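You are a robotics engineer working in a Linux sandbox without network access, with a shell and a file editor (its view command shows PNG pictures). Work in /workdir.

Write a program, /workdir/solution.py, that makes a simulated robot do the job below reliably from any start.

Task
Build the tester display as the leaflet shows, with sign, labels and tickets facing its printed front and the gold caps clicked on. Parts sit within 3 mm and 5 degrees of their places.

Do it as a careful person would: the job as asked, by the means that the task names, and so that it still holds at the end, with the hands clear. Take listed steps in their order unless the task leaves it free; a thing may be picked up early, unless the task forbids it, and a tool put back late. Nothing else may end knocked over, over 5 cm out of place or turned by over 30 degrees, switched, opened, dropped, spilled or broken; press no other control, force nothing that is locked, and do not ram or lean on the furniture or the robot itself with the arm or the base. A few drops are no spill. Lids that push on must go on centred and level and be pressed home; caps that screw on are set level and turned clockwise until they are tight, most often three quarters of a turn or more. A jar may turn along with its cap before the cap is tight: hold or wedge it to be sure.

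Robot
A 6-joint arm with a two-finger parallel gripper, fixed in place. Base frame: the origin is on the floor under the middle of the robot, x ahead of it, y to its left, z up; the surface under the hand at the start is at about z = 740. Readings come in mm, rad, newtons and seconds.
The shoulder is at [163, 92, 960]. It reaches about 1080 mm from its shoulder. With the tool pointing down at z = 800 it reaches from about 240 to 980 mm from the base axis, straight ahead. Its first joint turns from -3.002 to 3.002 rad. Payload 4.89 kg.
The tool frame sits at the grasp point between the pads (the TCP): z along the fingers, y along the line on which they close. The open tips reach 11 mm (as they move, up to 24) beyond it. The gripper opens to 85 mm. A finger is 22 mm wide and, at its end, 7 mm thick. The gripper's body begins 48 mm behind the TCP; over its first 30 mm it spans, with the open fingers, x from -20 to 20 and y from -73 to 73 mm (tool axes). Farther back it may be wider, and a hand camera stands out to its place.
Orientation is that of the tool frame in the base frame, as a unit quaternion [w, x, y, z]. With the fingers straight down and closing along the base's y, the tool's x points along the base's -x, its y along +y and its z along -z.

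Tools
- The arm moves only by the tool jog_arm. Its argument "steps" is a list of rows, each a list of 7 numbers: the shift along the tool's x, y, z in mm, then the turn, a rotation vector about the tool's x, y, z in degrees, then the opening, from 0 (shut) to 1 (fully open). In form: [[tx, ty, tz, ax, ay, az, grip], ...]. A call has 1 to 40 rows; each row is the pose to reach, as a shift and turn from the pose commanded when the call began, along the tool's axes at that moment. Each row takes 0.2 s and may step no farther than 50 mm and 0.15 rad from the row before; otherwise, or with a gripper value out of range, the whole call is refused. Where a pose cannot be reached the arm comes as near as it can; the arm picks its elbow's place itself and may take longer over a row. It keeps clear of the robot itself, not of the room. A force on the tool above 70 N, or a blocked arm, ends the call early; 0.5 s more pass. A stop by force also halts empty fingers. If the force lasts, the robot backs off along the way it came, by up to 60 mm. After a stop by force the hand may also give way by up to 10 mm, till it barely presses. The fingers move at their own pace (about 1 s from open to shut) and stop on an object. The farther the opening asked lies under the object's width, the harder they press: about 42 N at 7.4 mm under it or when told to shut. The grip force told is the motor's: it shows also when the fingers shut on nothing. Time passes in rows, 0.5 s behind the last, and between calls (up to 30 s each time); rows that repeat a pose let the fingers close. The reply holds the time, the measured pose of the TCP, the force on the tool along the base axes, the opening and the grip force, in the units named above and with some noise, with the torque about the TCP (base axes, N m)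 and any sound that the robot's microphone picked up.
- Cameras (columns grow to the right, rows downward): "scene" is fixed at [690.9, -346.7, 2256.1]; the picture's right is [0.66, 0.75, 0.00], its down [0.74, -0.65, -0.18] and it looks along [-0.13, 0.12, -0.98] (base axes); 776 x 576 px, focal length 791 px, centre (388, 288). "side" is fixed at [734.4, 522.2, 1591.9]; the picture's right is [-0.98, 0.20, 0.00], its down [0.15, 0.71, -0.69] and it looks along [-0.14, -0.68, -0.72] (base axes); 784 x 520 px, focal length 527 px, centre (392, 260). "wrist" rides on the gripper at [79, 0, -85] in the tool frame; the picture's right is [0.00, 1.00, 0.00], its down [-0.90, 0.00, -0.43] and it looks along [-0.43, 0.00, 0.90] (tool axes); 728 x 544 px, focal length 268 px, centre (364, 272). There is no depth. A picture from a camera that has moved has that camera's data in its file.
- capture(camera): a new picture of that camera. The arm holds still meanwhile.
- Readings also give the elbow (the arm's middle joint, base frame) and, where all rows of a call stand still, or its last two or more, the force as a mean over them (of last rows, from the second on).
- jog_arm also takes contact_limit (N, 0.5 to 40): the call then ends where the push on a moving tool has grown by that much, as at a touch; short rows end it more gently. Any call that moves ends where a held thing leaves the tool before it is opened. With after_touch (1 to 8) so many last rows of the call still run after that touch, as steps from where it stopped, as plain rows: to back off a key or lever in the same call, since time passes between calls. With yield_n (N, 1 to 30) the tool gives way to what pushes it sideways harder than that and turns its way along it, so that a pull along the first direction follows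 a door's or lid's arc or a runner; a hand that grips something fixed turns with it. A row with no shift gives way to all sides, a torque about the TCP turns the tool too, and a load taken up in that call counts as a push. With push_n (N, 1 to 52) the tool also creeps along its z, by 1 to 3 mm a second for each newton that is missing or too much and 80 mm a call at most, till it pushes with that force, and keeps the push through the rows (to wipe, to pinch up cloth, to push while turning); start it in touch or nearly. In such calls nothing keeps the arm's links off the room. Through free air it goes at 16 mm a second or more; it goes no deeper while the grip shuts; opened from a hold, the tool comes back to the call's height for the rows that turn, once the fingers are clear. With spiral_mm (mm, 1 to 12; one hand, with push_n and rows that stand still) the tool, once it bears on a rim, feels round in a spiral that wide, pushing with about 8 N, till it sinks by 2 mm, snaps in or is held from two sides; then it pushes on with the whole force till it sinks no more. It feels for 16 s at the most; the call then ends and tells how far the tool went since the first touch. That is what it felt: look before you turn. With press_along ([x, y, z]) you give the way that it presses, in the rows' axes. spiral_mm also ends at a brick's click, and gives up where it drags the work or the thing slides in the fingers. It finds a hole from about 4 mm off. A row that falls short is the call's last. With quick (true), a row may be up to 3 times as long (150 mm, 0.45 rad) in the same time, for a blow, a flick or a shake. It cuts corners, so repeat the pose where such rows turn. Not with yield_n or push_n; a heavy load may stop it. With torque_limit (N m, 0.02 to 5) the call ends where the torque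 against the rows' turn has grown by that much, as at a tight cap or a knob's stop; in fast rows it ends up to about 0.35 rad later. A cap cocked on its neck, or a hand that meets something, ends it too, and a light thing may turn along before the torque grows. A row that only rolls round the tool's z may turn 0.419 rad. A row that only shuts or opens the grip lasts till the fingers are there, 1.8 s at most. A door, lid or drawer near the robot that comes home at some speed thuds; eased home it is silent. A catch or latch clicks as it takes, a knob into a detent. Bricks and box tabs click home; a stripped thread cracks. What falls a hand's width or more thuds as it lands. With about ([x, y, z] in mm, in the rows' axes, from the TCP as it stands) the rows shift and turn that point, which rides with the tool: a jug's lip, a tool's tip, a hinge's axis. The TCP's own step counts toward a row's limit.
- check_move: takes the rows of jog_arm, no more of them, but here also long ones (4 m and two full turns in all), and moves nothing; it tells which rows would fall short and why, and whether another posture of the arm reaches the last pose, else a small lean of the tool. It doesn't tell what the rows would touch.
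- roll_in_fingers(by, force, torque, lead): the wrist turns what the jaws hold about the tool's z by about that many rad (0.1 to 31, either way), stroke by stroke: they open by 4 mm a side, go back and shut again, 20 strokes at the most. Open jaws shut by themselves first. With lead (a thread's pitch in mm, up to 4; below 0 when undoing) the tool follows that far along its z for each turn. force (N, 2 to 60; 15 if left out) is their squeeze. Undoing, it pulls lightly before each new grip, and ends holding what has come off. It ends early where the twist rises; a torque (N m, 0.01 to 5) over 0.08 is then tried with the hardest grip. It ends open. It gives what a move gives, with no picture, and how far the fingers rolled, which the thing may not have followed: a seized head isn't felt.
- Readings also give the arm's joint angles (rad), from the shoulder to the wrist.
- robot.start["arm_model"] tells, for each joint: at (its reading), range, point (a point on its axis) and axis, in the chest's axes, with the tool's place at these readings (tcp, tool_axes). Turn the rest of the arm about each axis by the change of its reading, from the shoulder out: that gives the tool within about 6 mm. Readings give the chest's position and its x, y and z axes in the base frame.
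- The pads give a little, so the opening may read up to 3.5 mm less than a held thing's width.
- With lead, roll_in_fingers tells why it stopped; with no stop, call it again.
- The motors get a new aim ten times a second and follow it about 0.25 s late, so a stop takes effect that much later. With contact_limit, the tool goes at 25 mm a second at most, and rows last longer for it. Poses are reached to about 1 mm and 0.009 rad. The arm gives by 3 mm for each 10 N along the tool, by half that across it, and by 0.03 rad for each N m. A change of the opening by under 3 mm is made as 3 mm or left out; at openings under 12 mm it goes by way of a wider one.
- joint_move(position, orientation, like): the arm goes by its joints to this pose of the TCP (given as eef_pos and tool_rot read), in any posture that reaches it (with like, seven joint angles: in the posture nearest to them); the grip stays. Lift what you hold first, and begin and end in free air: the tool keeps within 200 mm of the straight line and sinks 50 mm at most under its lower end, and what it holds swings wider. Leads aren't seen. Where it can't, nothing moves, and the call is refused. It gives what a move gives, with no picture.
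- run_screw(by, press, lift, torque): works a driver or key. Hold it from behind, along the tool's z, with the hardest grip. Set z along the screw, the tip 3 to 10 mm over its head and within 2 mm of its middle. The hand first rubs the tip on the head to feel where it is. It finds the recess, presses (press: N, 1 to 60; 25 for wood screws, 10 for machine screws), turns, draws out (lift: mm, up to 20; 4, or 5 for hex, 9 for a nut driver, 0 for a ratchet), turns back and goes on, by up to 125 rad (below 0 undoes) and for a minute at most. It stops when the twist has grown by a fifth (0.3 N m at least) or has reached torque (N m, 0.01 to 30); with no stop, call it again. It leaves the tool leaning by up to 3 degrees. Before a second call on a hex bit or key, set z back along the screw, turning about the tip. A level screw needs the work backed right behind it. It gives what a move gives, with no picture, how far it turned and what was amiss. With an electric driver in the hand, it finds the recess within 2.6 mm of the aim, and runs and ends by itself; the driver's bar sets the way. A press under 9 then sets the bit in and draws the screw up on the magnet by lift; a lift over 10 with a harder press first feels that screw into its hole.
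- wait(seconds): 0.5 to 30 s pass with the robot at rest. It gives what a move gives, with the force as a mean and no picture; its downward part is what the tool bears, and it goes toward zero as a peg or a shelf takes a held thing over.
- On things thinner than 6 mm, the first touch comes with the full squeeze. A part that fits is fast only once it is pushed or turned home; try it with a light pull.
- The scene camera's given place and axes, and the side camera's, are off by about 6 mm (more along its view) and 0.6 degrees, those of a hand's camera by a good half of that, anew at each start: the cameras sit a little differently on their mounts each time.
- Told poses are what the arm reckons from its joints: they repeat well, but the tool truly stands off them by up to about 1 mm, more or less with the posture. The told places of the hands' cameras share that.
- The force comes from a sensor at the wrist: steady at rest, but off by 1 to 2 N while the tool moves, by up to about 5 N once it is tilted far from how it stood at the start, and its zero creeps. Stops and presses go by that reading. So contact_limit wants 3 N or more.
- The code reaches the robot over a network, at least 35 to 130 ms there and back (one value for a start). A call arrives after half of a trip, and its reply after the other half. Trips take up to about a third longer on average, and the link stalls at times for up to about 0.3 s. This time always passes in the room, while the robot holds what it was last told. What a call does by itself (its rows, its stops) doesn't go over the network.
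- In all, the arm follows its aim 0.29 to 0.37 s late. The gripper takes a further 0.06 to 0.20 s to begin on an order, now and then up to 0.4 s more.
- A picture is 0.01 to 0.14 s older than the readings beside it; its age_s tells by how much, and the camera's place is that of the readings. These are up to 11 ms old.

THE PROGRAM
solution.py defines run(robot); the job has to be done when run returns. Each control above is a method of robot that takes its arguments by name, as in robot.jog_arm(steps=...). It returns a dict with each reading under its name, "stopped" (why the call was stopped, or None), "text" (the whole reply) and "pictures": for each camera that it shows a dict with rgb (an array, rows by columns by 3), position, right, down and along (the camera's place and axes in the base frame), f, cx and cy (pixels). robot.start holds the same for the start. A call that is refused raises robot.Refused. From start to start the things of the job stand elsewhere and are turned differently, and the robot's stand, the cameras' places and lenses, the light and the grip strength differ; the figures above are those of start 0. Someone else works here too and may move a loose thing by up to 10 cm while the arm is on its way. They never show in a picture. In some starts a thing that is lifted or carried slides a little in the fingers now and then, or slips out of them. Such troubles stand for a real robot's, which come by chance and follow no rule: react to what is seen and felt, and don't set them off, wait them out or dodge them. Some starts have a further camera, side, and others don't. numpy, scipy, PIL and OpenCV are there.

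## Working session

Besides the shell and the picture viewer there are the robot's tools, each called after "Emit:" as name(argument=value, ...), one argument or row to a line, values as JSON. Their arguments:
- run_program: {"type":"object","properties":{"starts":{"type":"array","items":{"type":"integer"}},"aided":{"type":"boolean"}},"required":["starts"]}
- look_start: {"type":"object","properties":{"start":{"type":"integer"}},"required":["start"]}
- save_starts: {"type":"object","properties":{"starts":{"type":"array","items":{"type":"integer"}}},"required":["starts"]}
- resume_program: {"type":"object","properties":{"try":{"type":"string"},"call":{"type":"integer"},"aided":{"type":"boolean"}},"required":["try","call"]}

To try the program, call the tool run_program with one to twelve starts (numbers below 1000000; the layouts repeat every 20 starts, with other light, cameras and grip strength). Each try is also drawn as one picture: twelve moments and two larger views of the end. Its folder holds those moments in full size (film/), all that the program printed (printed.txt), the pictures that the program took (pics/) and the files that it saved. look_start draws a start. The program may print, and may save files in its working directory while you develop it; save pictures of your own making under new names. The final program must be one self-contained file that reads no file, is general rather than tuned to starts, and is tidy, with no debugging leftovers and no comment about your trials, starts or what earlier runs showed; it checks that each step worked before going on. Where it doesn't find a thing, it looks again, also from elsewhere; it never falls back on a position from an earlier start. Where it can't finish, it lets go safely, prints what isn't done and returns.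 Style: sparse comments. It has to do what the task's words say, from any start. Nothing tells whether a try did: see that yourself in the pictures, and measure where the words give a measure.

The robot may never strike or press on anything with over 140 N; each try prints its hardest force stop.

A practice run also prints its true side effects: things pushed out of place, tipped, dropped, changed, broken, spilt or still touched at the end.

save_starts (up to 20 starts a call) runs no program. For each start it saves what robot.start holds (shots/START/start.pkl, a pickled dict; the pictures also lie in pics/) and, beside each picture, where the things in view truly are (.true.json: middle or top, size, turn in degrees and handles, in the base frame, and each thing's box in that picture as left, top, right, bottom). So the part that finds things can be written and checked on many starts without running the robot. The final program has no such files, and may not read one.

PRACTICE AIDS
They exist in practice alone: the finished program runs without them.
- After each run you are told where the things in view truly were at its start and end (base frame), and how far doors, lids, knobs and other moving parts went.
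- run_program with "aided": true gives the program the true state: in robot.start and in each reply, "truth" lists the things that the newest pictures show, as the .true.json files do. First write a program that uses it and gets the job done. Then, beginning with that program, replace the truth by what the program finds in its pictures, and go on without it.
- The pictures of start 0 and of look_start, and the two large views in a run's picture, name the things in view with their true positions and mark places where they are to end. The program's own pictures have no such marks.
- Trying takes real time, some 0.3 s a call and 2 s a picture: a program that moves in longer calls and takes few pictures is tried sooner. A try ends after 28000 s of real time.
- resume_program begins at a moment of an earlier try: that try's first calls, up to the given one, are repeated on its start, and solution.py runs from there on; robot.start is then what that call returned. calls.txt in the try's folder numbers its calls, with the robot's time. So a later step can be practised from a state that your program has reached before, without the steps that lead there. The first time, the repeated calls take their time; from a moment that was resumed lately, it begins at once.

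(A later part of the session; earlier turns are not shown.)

Emit:
run_program(
  starts=[21,22,28,9,10,11,13,14,15,16,17,18],
  aided=true,
)

```text
start 21: the program ran to its end; ended at 790 s after 483 calls; force stops 0; side effects: none; picture: runs/017_start21/film.png
truly, at the start (base frame, mm): shelf support middle [822.0, 107.0, 796.0], turned -135.0 degrees; grooved post middle [889.0, 40.0, 862.0], turned -135.0 degrees; shelf support middle [779.0, 65.0, 796.0], turned -135.0 degrees; grooved post middle [846.0, -2.0, 862.0], turned -135.0 degrees; display shelf middle [532.0, -161.0, 758.0], turned -134.0 degrees; header sign middle [908.0, -113.0, 797.0], turned -135.0 degrees; pink tester middle [454.0, -557.0, 793.0], turned -127.0 degrees; teal tester middle [527.0, -466.0, 793.0], turned -61.0 degrees; orange tester middle [408.0, -603.0, 793.0], turned -120.0 degrees; purple tester middle [500.0, -511.0, 793.0], turned -141.0 degrees; green cream pot middle [389.0, -499.0, 767.0], turned -149.0 degrees; green name ticket middle [302.0, -363.0, 767.0], turned -135.0 degrees; blue cream pot middle [551.0, -555.0, 763.0], turned 62.0 degrees; blue name ticket middle [249.0, -416.0, 767.0], turned -135.0 degrees; brown cream pot middle [447.0, -420.0, 767.0], turned -64.0 degrees; brown name ticket middle [355.0, -310.0, 767.0], turned -135.0 degrees
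truly, at the end (base frame, mm): shelf support middle [751.0, -214.0, 800.0], turned -135.0 degrees; grooved post middle [627.0, -409.0, 866.0], turned 45.0 degrees; shelf support middle [584.0, -381.0, 800.0], turned -135.0 degrees; grooved post middle [779.0, -257.0, 866.0], turned -135.0 degrees; display shelf middle [668.0, -297.0, 832.0], turned -135.0 degrees; header sign middle [703.0, -333.0, 951.0], turned -135.0 degrees; pink tester middle [724.0, -240.0, 873.0], turned -135.0 degrees; teal tester middle [498.0, -359.0, 764.0], turned -139.0 degrees; orange tester middle [649.0, -316.0, 873.0], turned -135.0 degrees; purple tester middle [611.0, -354.0, 873.0], turned -135.0 degrees; green cream pot middle [691.0, -185.0, 785.0], turned -135.0 degrees; green name ticket middle [665.0, -160.0, 781.0], turned -135.0 degrees; blue cream pot middle [646.0, -231.0, 785.0], turned -135.0 degrees; blue name ticket middle [620.0, -205.0, 781.0], turned -135.0 degrees; brown cream pot middle [601.0, -276.0, 785.0], turned -135.0 degrees; brown name ticket middle [575.0, -249.0, 781.0], turned -135.0 degrees
teal tester a move stopped (stopped in row 13: the held thing left the tool; the c

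start 22: the program ran to its end; ended at 680 s after 418 calls; force stops 0; side effects: none; picture: runs/017_start22/film.png
truly, at the start (base frame, mm): shelf support middle [786.0, 72.0, 796.0], turned -135.0 degrees; grooved post middle [853.0, 5.0, 862.0], turned -135.0 degrees; shelf support middle [744.0, 30.0, 796.0], turned -135.0 degrees; grooved post middle [811.0, -37.0, 862.0], turned -135.0 degrees; display shelf middle [455.0, -230.0, 758.0], turned 31.0 degrees; header sign middle [873.0, -149.0, 797.0], turned -135.0 degrees; pink tester middle [428.0, -610.0, 793.0], turned -83.0 degrees; teal tester middle [519.0, -518.0, 793.0], turned -36.0 degrees; orange tester middle [373.0, -639.0, 793.0], turned -120.0 degrees; purple tester middle [465.0, -547.0, 793.0], turned -141.0 degrees; green cream pot middle [327.0, -550.0, 767.0], turned -128.0 degrees; green name ticket middle [267.0, -398.0, 767.0], turned -135.0 degrees; blue cream pot middle [436.0, -441.0, 767.0], turned -131.0 degrees; blue name ticket middle [214.0, -451.0, 767.0], turned -135.0 degrees; brown cream pot middle [284.0, -478.0, 767.0], turned 180.0 degrees; brown name ticket middle [320.0, -345.0, 767.0], turned -135.0 degrees
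truly, at the end (base frame, mm): shelf support middle [716.0, -249.0, 800.0], turned -135.0 degrees; grooved post middle [744.0, -292.0, 866.0], turned -135.0 degrees; shelf support middle [549.0, -416.0, 800.0], turned -135.0 degrees; grooved post middle [592.0, -444.0, 866.0], turned 45.0 degrees; display shelf middle [633.0, -333.0, 832.0], turned 45.0 degrees; header sign middle [667.0, -368.0, 951.0], turned -135.0 degrees; pink tester middle [691.0, -275.0, 873.0], turned -133.0 degrees; teal tester middle [653.0, -314.0, 873.0], turned -136.0 degrees; orange tester middle [614.0, -352.0, 873.0], turned -134.0 degrees; purple tester middle [575.0, -391.0, 873.0], turned -135.0 degrees; green cream pot middle [656.0, -221.0, 785.0], turned -135.0 degrees; green name ticket middle [630.0, -195.0, 781.0], turned -135.0 degrees; blue cream pot middle [611.0, -267.0, 785.0], turned -135.0 degrees; blue name ticket middle [586.0, -240.0, 781.0], turned -135.0 degrees; brown cream pot middle [566.0, -312.0, 785.0], turned -135.0 degrees; brown name ticket middle [539.0, -284.0, 781.0], turned -135.0 degrees

start 28: the program ran to its end; ended at 703 s after 416 calls; force stops 0; side effects: none; picture: runs/017_start28/film.png
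truly, at the start (base frame, mm): shelf support middle [963.0, 107.0, 796.0], turned -135.0 degrees; grooved post middle [1030.0, 40.0, 862.0], turned -135.0 degrees; shelf support middle [921.0, 65.0, 796.0], turned -135.0 degrees; grooved post middle [988.0, -2.0, 862.0], turned -135.0 degrees; display shelf middle [661.0, -190.0, 758.0], turned -144.0 degrees; header sign middle [1050.0, -113.0, 797.0], turned -135.0 degrees; pink tester middle [595.0, -557.0, 793.0], turned -127.0 degrees; teal tester middle [687.0, -465.0, 793.0], turned -147.0 degrees; orange tester middle [534.0, -602.0, 793.0], turned -153.0 degrees; purple tester middle [641.0, -511.0, 793.0], turned -141.0 degrees; green cream pot middle [470.0, -424.0, 767.0], turned -124.0 degrees; green name ticket middle [443.0, -363.0, 767.0], turned -135.0 degrees; blue cream pot middle [410.0, -478.0, 767.0], turned -104.0 degrees; blue name ticket middle [390.0, -416.0, 767.0], turned -135.0 degrees; brown cream pot middle [579.0, -421.0, 767.0], turned -33.0 degrees; brown name ticket middle [496.0, -310.0, 767.0], turned -135.0 degrees
truly, at the end (base frame, mm): shelf support middle [892.0, -214.0, 800.0], turned -135.0 degrees; grooved post middle [768.0, -408.0, 866.0], turned 45.0 degrees; shelf support middle [725.0, -380.0, 800.0], turned -135.0 degrees; grooved post middle [920.0, -256.0, 866.0], turned -135.0 degrees; display shelf middle [809.0, -297.0, 832.0], turned -135.0 degrees; header sign middle [844.0, -332.0, 951.0], turned -135.0 degrees; pink tester middle [866.0, -239.0, 873.0], turned -135.0 degrees; teal tester middle [829.0, -277.0, 873.0], turned -127.0 degrees; orange tester middle [790.0, -316.0, 873.0], turned -135.0 degrees; purple tester middle [752.0, -354.0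, 873.0], turned -137.0 degrees; green cream pot middle [833.0, -186.0, 785.0], turned -135.0 degrees; green name ticket middle [807.0, -159.0, 781.0], turned -135.0 degrees; blue cream pot middle [788.0, -230.0, 785.0], turned -134.0 degrees; blue name ticket middle [763.0, -205.0, 781.0], turned -135.0 degrees; brown cream pot middle [743.0, -275.0, 785.0], turned -135.0 degrees; brown name ticket middle [717.0, -250.0, 781.0], turned -135.0 degrees

start 9: the program ran to its end; ended at 702 s after 422 calls; force stops 0; side effects: none; picture: runs/017_start9/film.png
truly, at the start (base frame, mm): shelf support middle [963.0, 107.0, 796.0], turned -135.0 degrees; grooved post middle [1030.0, 40.0, 862.0], turned -135.0 degrees; shelf support middle [921.0, 65.0, 796.0], turned -135.0 degrees; grooved post middle [988.0, -2.0, 862.0], turned -135.0 degrees; display shelf middle [706.0, -152.0, 758.0], turned 53.0 degrees; header sign middle [1049.0, -114.0, 797.0], turned -135.0 degrees; pink tester middle [579.0, -547.0, 793.0], turned 122.0 degrees; teal tester middle [687.0, -465.0, 793.0], turned -147.0 degrees; orange tester middle [549.0, -603.0, 793.0], turned -120.0 degrees; purple tester middle [641.0, -511.0, 793.0], turned -141.0 degrees; green cream pot middle [471.0, -420.0, 767.0], turned 153.0 degrees; green name ticket middle [443.0, -363.0, 767.0], turned -135.0 degrees; blue cream pot middle [600.0, -369.0, 767.0], turned -45.0 degrees; blue name ticket middle [390.0, -416.0, 767.0], turned -135.0 degrees; brown cream pot middle [582.0, -446.0, 767.0], turned 178.0 degrees; brown name ticket middle [496.0, -310.0, 767.0], turned -135.0 degrees
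truly, at the end (base frame, mm): shelf support middle [892.0, -213.0, 800.0], turned -135.0 degrees; grooved post middle [768.0, -408.0, 866.0], turned 45.0 degrees; shelf support middle [725.0, -380.0, 800.0], turned -135.0 degrees; grooved post middle [920.0, -256.0, 866.0], turned -135.0 degrees; display shelf middle [809.0, -297.0, 832.0], turned 45.0 degrees; header sign middle [844.0, -332.0, 951.0], turned -135.0 degrees; pink tester middle [867.0, -240.0, 873.0], turned -134.0 degrees; teal tester middle [828.0, -278.0, 873.0], turned -137.0 degrees; orange tester middle [791.0, -316.0, 873.0], turned -135.0 degrees; purple tester middle [753.0, -354.0, 873.0], turned -136.0 degrees; green cream pot middle [833.0, -185.0, 785.0], turned -136.0 degrees; green name ticket middle [807.0, -159.0, 781.0], turned -135.0 degrees; blue cream pot middle [788.0, -230.0, 785.0], turned -135.0 degrees; blue name ticket middle [762.0, -204.0, 781.0], turned -135.0 degrees; brown cream pot middle [743.0, -276.0, 785.0], turned -136.0 degrees; brown name ticket middle [717.0, -250.0, 781.0], turned -135.0 degrees

start 10: the program ran to its end; ended at 830 s after 470 calls; force stops 0; side effects: none; picture: runs/017_start10/film.png
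truly, at the start (base frame, mm): shelf support middle [857.0, 72.0, 796.0], turned -135.0 degrees; grooved post middle [924.0, 5.0, 862.0], turned -135.0 degrees; shelf support middle [815.0, 30.0, 796.0], turned -135.0 degrees; grooved post middle [882.0, -37.0, 862.0], turned -135.0 degrees; display shelf middle [567.0, -197.0, 758.0], turned -133.0 degrees; header sign middle [943.0, -149.0, 797.0], turned -135.0 degrees; pink tester middle [489.0, -593.0, 793.0], turned -127.0 degrees; teal tester middle [581.0, -501.0, 793.0], turned -147.0 degrees; orange tester middle [450.0, -634.0, 793.0], turned 47.0 degrees; purple tester middle [530.0, -555.0, 793.0], turned -105.0 degrees; green cream pot middle [397.0, -550.0, 767.0], turned -128.0 degrees; green name ticket middle [337.0, -398.0, 767.0], turned -135.0 degrees; blue cream pot middle [430.0, -366.0, 767.0], turned 20.0 degrees; blue name ticket middle [284.0, -451.0, 767.0], turned -135.0 degrees; brown cream pot middle [373.0, -466.0, 767.0], turned -139.0 degrees; brown name ticket middle [390.0, -345.0, 767.0], turned -135.0 degrees
truly, at the end (base frame, mm): shelf support middle [786.0, -249.0, 800.0], turned -135.0 degrees; grooved post middle [814.0, -292.0, 866.0], turned -135.0 degrees; shelf support middle [620.0, -416.0, 800.0], turned -135.0 degrees; grooved post middle [662.0, -444.0, 866.0], turned 45.0 degrees; display shelf middle [703.0, -333.0, 832.0], turned -135.0 degrees; header sign middle [738.0, -368.0, 951.0], turned -135.0 degrees; pink tester middle [760.0, -276.0, 873.0], turned -136.0 degrees; teal tester middle [723.0, -314.0, 873.0], turned -136.0 degrees; orange tester middle [684.0, -352.0, 873.0], turned -134.0 degrees; purple tester middle [647.0, -390.0, 873.0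], turned -135.0 degrees; green cream pot middle [726.0, -220.0, 785.0], turned -134.0 degrees; green name ticket middle [701.0, -194.0, 781.0], turned -135.0 degrees; blue cream pot middle [682.0, -265.0, 785.0], turned -136.0 degrees; blue name ticket middle [656.0, -240.0, 781.0], turned -135.0 degrees; brown cream pot middle [637.0, -311.0, 785.0], turned -136.0 degrees; brown name ticket middle [610.0, -285.0, 781.0], turned -135.0 degrees
orange tester a move stopped (stopped in row 13: the held thing left the tool; the c

start 11: the program ran to its end; ended at 729 s after 453 calls; force stops 0; side effects: none; picture: runs/017_start11/film.png
truly, at the start (base frame, mm): shelf support middle [786.0, 72.0, 796.0], turned -135.0 degrees; grooved post middle [853.0, 5.0, 862.0], turned -135.0 degrees; shelf support middle [744.0, 30.0, 796.0], turned -135.0 degrees; grooved post middle [811.0, -37.0, 862.0], turned -135.0 degrees; display shelf middle [520.0, -173.0, 758.0], turned 47.0 degrees; header sign middle [873.0, -149.0, 797.0], turned -135.0 degrees; pink tester middle [419.0, -593.0, 793.0], turned -127.0 degrees; teal tester middle [511.0, -501.0, 793.0], turned -147.0 degrees; orange tester middle [373.0, -639.0, 793.0], turned -120.0 degrees; purple tester middle [478.0, -542.0, 793.0], turned 120.0 degrees; green cream pot middle [354.0, -572.0, 767.0], turned -10.0 degrees; green name ticket middle [267.0, -398.0, 767.0], turned -135.0 degrees; blue cream pot middle [436.0, -441.0, 767.0], turned -131.0 degrees; blue name ticket middle [214.0, -451.0, 767.0], turned -135.0 degrees; brown cream pot middle [264.0, -476.0, 767.0], turned 35.0 degrees; brown name ticket middle [320.0, -345.0, 767.0], turned -135.0 degrees
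truly, at the end (base frame, mm): shelf support middle [715.0, -249.0, 800.0], turned -135.0 degrees; grooved post middle [592.0, -444.0, 866.0], turned 44.0 degrees; shelf support middle [549.0, -416.0, 800.0], turned -135.0 degrees; grooved post middle [744.0, -292.0, 866.0], turned -135.0 degrees; display shelf middle [633.0, -332.0, 832.0], turned 45.0 degrees; header sign middle [668.0, -367.0, 951.0], turned -135.0 degrees; pink tester middle [690.0, -276.0, 873.0], turned -134.0 degrees; teal tester middle [652.0, -313.0, 873.0], turned -134.0 degrees; orange tester middle [613.0, -352.0, 873.0], turned -135.0 degrees; purple tester middle [575.0, -390.0, 873.0], turned -136.0 degrees; green cream pot middle [656.0, -221.0, 785.0], turned -135.0 degrees; green name ticket middle [630.0, -194.0, 781.0], turned -135.0 degrees; blue cream pot middle [611.0, -266.0, 785.0], turned -134.0 degrees; blue name ticket middle [584.0, -239.0, 781.0], turned -135.0 degrees; brown cream pot middle [565.0, -311.0, 785.0], turned -135.0 degrees; brown name ticket middle [539.0, -285.0, 781.0], turned -135.0 degrees
purple tester a move stopped (stopped in row 5: the held thing left the tool; the co

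start 13: the program ran to its end; ended at 741 s after 449 calls; force stops 0; side effects: none; picture: runs/017_start13/film.png
truly, at the start (base frame, mm): shelf support middle [786.0, 72.0, 796.0], turned -135.0 degrees; grooved post middle [853.0, 5.0, 862.0], turned -135.0 degrees; shelf support middle [744.0, 30.0, 796.0], turned -135.0 degrees; grooved post middle [811.0, -37.0, 862.0], turned -135.0 degrees; display shelf middle [513.0, -168.0, 758.0], turned -156.0 degrees; header sign middle [873.0, -149.0, 797.0], turned -135.0 degrees; pink tester middle [414.0, -604.0, 793.0], turned 82.0 degrees; teal tester middle [511.0, -501.0, 793.0], turned -147.0 degrees; orange tester middle [373.0, -639.0, 793.0], turned -120.0 degrees; purple tester middle [465.0, -547.0, 793.0], turned -141.0 degrees; green cream pot middle [354.0, -401.0, 767.0], turned 142.0 degrees; green name ticket middle [267.0, -398.0, 767.0], turned -135.0 degrees; blue cream pot middle [464.0, -651.0, 762.0], turned 15.0 degrees; blue name ticket middle [214.0, -451.0, 767.0], turned -135.0 degrees; brown cream pot middle [311.0, -474.0, 767.0], turned -129.0 degrees; brown name ticket middle [320.0, -345.0, 767.0], turned -135.0 degrees
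truly, at the end (base frame, mm): shelf support middle [716.0, -249.0, 800.0], turned -135.0 degrees; grooved post middle [744.0, -292.0, 866.0], turned -135.0 degrees; shelf support middle [549.0, -416.0, 800.0], turned -135.0 degrees; grooved post middle [591.0, -444.0, 866.0], turned 45.0 degrees; display shelf middle [633.0, -333.0, 832.0], turned -135.0 degrees; header sign middle [667.0, -368.0, 951.0], turned -135.0 degrees; pink tester middle [691.0, -277.0, 873.0], turned -135.0 degrees; teal tester middle [652.0, -314.0, 873.0], turned -136.0 degrees; orange tester middle [614.0, -353.0, 873.0], turned -134.0 degrees; purple tester middle [576.0, -391.0, 873.0], turned -135.0 degrees; green cream pot middle [656.0, -221.0, 785.0], turned -134.0 degrees; green name ticket middle [630.0, -196.0, 781.0], turned -135.0 degrees; blue cream pot middle [611.0, -266.0, 785.0], turned -136.0 degrees; blue name ticket middle [586.0, -240.0, 781.0], turned -135.0 degrees; brown cream pot middle [566.0, -312.0, 785.0], turned -134.0 degrees; brown name ticket middle [540.0, -285.0, 781.0], turned -135.0 degrees

start 14: the program ran to its end; ended at 114 s after 43 calls; force stops 0; side effects: display post0 is still touched; picture: runs/017_start14/film.png
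truly, at the start (base frame, mm): shelf support middle [892.0, 107.0, 796.0], turned -135.0 degrees; grooved post middle [960.0, 40.0, 862.0], turned -135.0 degrees; shelf support middle [850.0, 65.0, 796.0], turned -135.0 degrees; grooved post middle [917.0, -2.0, 862.0], turned -135.0 degrees; display shelf middle [602.0, -161.0, 758.0], turned -133.0 degrees; header sign middle [979.0, -113.0, 797.0], turned -135.0 degrees; pink tester middle [508.0, -561.0, 793.0], turned 125.0 degrees; teal tester middle [617.0, -465.0, 793.0], turned -147.0 degrees; orange tester middle [479.0, -603.0, 793.0], turned -120.0 degrees; purple tester middle [571.0, -511.0, 793.0], turned -141.0 degrees; green cream pot middle [371.0, -418.0, 767.0], turned 135.0 degrees; green name ticket middle [373.0, -363.0, 767.0], turned -135.0 degrees; blue cream pot middle [542.0, -405.0, 767.0], turned -131.0 degrees; blue name ticket middle [320.0, -416.0, 767.0], turned -135.0 degrees; brown cream pot middle [507.0, -470.0, 767.0], turned 44.0 degrees; brown name ticket middle [426.0, -310.0, 767.0], turned -135.0 degrees
truly, at the end (base frame, mm): shelf support middle [892.0, 107.0, 796.0], turned -135.0 degrees; grooved post middle [960.0, 40.0, 899.0], turned -135.0 degrees; shelf support middle [850.0, 65.0, 796.0], turned -135.0 degrees; grooved post middle [917.0, -2.0, 862.0], turned -135.0 degrees; display shelf middle [602.0, -161.0, 758.0], turned -133.0 degrees; header sign middle [979.0, -113.0, 797.0], turned -135.0 degrees; pink tester middle [508.0, -561.0, 793.0], turned 125.0 degrees; teal tester middle [617.0, -465.0, 793.0], turned -147.0 degrees; orange tester middle [479.0, -603.0, 793.0], turned -120.0 degrees; purple tester middle [571.0, -511.0, 793.0], turned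 -141.0 degrees; green cream pot middle [371.0, -418.0, 767.0], turned 135.0 degrees; green name ticket middle [373.0, -363.0, 767.0], turned -135.0 degrees; blue cream pot middle [542.0, -405.0, 767.0], turned -131.0 degrees; blue name ticket middle [320.0, -416.0, 767.0], turned -135.0 degrees; brown cream pot middle [507.0, -470.0, 767.0], turned 44.0 degrees; brown name ticket middle [426.0, -310.0, 767.0], turned -135.0 degrees
left post no free way for the hand

start 15: the program ran to its end; ended at 808 s after 456 calls; force stops 0; side effects: none; picture: runs/017_start15/film.png
truly, at the start (base frame, mm): shelf support middle [786.0, 72.0, 796.0], turned -135.0 degrees; grooved post middle [853.0, 5.0, 862.0], turned -135.0 degrees; shelf support middle [744.0, 30.0, 796.0], turned -135.0 degrees; grooved post middle [811.0, -37.0, 862.0], turned -135.0 degrees; display shelf middle [496.0, -197.0, 758.0], turned -134.0 degrees; header sign middle [873.0, -149.0, 797.0], turned -135.0 degrees; pink tester middle [419.0, -593.0, 793.0], turned -127.0 degrees; teal tester middle [519.0, -511.0, 793.0], turned 146.0 degrees; orange tester middle [375.0, -658.0, 793.0], turned -170.0 degrees; purple tester middle [465.0, -547.0, 793.0], turned -141.0 degrees; green cream pot middle [279.0, -450.0, 767.0], turned 29.0 degrees; green name ticket middle [267.0, -398.0, 767.0], turned -135.0 degrees; blue cream pot middle [473.0, -640.0, 762.0], turned -43.0 degrees; blue name ticket middle [214.0, -451.0, 767.0], turned -135.0 degrees; brown cream pot middle [406.0, -513.0, 767.0], turned 176.0 degrees; brown name ticket middle [320.0, -345.0, 767.0], turned -135.0 degrees
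truly, at the end (base frame, mm): shelf support middle [716.0, -249.0, 800.0], turned -135.0 degrees; grooved post middle [743.0, -292.0, 866.0], turned -134.0 degrees; shelf support middle [549.0, -416.0, 800.0], turned -135.0 degrees; grooved post middle [592.0, -444.0, 866.0], turned 45.0 degrees; display shelf middle [632.0, -333.0, 832.0], turned -135.0 degrees; header sign middle [667.0, -367.0, 951.0], turned -135.0 degrees; pink tester middle [690.0, -275.0, 873.0], turned -135.0 degrees; teal tester middle [652.0, -314.0, 873.0], turned -136.0 degrees; orange tester middle [613.0, -352.0, 873.0], turned -135.0 degrees; purple tester middle [575.0, -390.0, 873.0], turned -136.0 degrees; green cream pot middle [656.0, -220.0, 785.0], turned -133.0 degrees; green name ticket middle [630.0, -196.0, 781.0], turned -135.0 degrees; blue cream pot middle [611.0, -266.0, 785.0], turned -138.0 degrees; blue name ticket middle [586.0, -240.0, 781.0], turned -135.0 degrees; brown cream pot middle [566.0, -311.0, 785.0], turned -135.0 degrees; brown name ticket middle [539.0, -285.0, 781.0], turned -135.0 degrees
shelf a move stopped (stopped in row 4: the held thing left the tool; the co

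start 16: the program ran to its end; ended at 119 s after 41 calls; force stops 0; side effects: display post0 is still touched; picture: runs/017_start16/film.png
truly, at the start (base frame, mm): shelf support middle [822.0, 178.0, 796.0], turned -135.0 degrees; grooved post middle [889.0, 111.0, 862.0], turned -135.0 degrees; shelf support middle [779.0, 136.0, 796.0], turned -135.0 degrees; grooved post middle [846.0, 69.0, 862.0], turned -135.0 degrees; display shelf middle [532.0, -91.0, 758.0], turned -134.0 degrees; header sign middle [908.0, -43.0, 797.0], turned -135.0 degrees; pink tester middle [442.0, -480.0, 793.0], turned 21.0 degrees; teal tester middle [546.0, -395.0, 793.0], turned -147.0 degrees; orange tester middle [408.0, -532.0, 793.0], turned -120.0 degrees; purple tester middle [500.0, -441.0, 793.0], turned -141.0 degrees; green cream pot middle [362.0, -444.0, 767.0], turned -128.0 degrees; green name ticket middle [302.0, -292.0, 767.0], turned -135.0 degrees; blue cream pot middle [450.0, -589.0, 762.0], turned -132.0 degrees; blue name ticket middle [249.0, -345.0, 767.0], turned -135.0 degrees; brown cream pot middle [456.0, -367.0, 767.0], turned 64.0 degrees; brown name ticket middle [355.0, -239.0, 767.0], turned -135.0 degrees
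truly, at the end (base frame, mm): shelf support middle [822.0, 178.0, 796.0], turned -135.0 degrees; grooved post middle [889.0, 111.0, 883.0], turned -135.0 degrees; shelf support middle [779.0, 136.0, 796.0], turned -135.0 degrees; grooved post middle [846.0, 69.0, 862.0], turned -135.0 degrees; display shelf middle [532.0, -91.0, 758.0], turned -134.0 degrees; header sign middle [908.0, -43.0, 797.0], turned -135.0 degrees; pink tester middle [442.0, -480.0, 793.0], turned 21.0 degrees; teal tester middle [546.0, -395.0, 793.0], turned -147.0 degrees; orange tester middle [408.0, -532.0, 793.0], turned -120.0 degrees; purple tester middle [500.0, -441.0, 793.0], turned -141.0 degrees; green cream pot middle [362.0, -444.0, 767.0], turned -128.0 degrees; green name ticket middle [302.0, -292.0, 767.0], turned -135.0 degrees; blue cream pot middle [450.0, -589.0, 762.0], turned -132.0 degrees; blue name ticket middle [249.0, -345.0, 767.0], turned -135.0 degrees; brown cream pot middle [456.0, -367.0, 767.0], turned 64.0 degrees; brown name ticket middle [355.0, -239.0, 767.0], turned -135.0 degrees
left post no free way for the hand

start 17: the program ran to its end; ended at 115 s after 41 calls; force stops 0; side effects: display post0 is still touched; picture: runs/017_start17/film.png
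truly, at the start (base frame, mm): shelf support middle [822.0, 107.0, 796.0], turned -135.0 degrees; grooved post middle [889.0, 40.0, 862.0], turned -135.0 degrees; shelf support middle [779.0, 65.0, 796.0], turned -135.0 degrees; grooved post middle [846.0, -2.0, 862.0], turned -135.0 degrees; display shelf middle [532.0, -161.0, 758.0], turned -133.0 degrees; header sign middle [908.0, -113.0, 797.0], turned -135.0 degrees; pink tester middle [463.0, -572.0, 793.0], turned -109.0 degrees; teal tester middle [546.0, -465.0, 793.0], turned -147.0 degrees; orange tester middle [408.0, -603.0, 793.0], turned -120.0 degrees; purple tester middle [500.0, -511.0, 793.0], turned -141.0 degrees; green cream pot middle [338.0, -478.0, 767.0], turned 5.0 degrees; green name ticket middle [302.0, -363.0, 767.0], turned -135.0 degrees; blue cream pot middle [464.0, -386.0, 767.0], turned -57.0 degrees; blue name ticket middle [249.0, -416.0, 767.0], turned -135.0 degrees; brown cream pot middle [429.0, -489.0, 767.0], turned -15.0 degrees; brown name ticket middle [355.0, -310.0, 767.0], turned -135.0 degrees
truly, at the end (base frame, mm): shelf support middle [822.0, 107.0, 796.0], turned -135.0 degrees; grooved post middle [888.0, 40.0, 898.0], turned -135.0 degrees; shelf support middle [779.0, 65.0, 796.0], turned -135.0 degrees; grooved post middle [846.0, -2.0, 862.0], turned -135.0 degrees; display shelf middle [532.0, -161.0, 758.0], turned -134.0 degrees; header sign middle [908.0, -113.0, 797.0], turned -135.0 degrees; pink tester middle [463.0, -572.0, 793.0], turned -109.0 degrees; teal tester middle [546.0, -465.0, 793.0], turned -147.0 degrees; orange tester middle [408.0, -603.0, 793.0], turned -120.0 degrees; purple tester middle [500.0, -511.0, 793.0], turned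 -141.0 degrees; green cream pot middle [338.0, -478.0, 767.0], turned 5.0 degrees; green name ticket middle [302.0, -363.0, 767.0], turned -135.0 degrees; blue cream pot middle [464.0, -386.0, 767.0], turned -57.0 degrees; blue name ticket middle [249.0, -416.0, 767.0], turned -135.0 degrees; brown cream pot middle [429.0, -489.0, 767.0], turned -15.0 degrees; brown name ticket middle [355.0, -310.0, 767.0], turned -135.0 degrees
left post no free way for the hand

start 18: the program ran to its end; ended at 549 s after 383 calls; force stops 0; side effects: display finial0 is still touched; picture: runs/017_start18/film.png
truly, at the start (base frame, mm): shelf support middle [892.0, -34.0, 796.0], turned -135.0 degrees; grooved post middle [960.0, -101.0, 862.0], turned -135.0 degrees; shelf support middle [850.0, -77.0, 796.0], turned -135.0 degrees; grooved post middle [917.0, -144.0, 862.0], turned -135.0 degrees; display shelf middle [602.0, -303.0, 758.0], turned -134.0 degrees; header sign middle [979.0, -255.0, 797.0], turned -135.0 degrees; pink tester middle [525.0, -699.0, 793.0], turned -127.0 degrees; teal tester middle [616.0, -607.0, 793.0], turned -147.0 degrees; orange tester middle [479.0, -745.0, 793.0], turned -120.0 degrees; purple tester middle [570.0, -653.0, 793.0], turned -141.0 degrees; green cream pot middle [349.0, -587.0, 767.0], turned -65.0 degrees; green name ticket middle [373.0, -504.0, 767.0], turned -135.0 degrees; blue cream pot middle [565.0, -559.0, 767.0], turned -17.0 degrees; blue name ticket middle [319.0, -557.0, 767.0], turned -135.0 degrees; brown cream pot middle [457.0, -673.0, 767.0], turned -114.0 degrees; brown name ticket middle [426.0, -451.0, 767.0], turned -135.0 degrees
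truly, at the end (base frame, mm): shelf support middle [892.0, -34.0, 796.0], turned -135.0 degrees; grooved post middle [848.0, -398.0, 866.0], turned -135.0 degrees; shelf support middle [850.0, -77.0, 796.0], turned -135.0 degrees; grooved post middle [696.0, -551.0, 867.0], turned 45.0 degrees; display shelf middle [602.0, -303.0, 758.0], turned -134.0 degrees; header sign middle [771.0, -475.0, 951.0], turned -135.0 degrees; pink tester middle [525.0, -699.0, 793.0], turned -127.0 degrees; teal tester middle [616.0, -607.0, 793.0], turned -147.0 degrees; orange tester middle [479.0, -745.0, 793.0], turned -120.0 degrees; purple tester middle [570.0, -653.0, 793.0], turned -141.0 degrees; green cream pot middle [349.0, -587.0, 767.0], turned -65.0 degrees; green name ticket middle [373.0, -504.0, 767.0], turned -135.0 degrees; blue cream pot middle [565.0, -559.0, 767.0], turned -17.0 degrees; blue name ticket middle [319.0, -557.0, 767.0], turned -135.0 degrees; brown cream pot middle [457.0, -673.0, 767.0], turned -114.0 degrees; brown name ticket middle [426.0, -451.0, 767.0], turned -135.0 degrees
left cap the left cap isn't where it was
left cap a move stopped (stopped in row 1: the held thing left the tool; the co
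left cap the left cap doesn't go in
```

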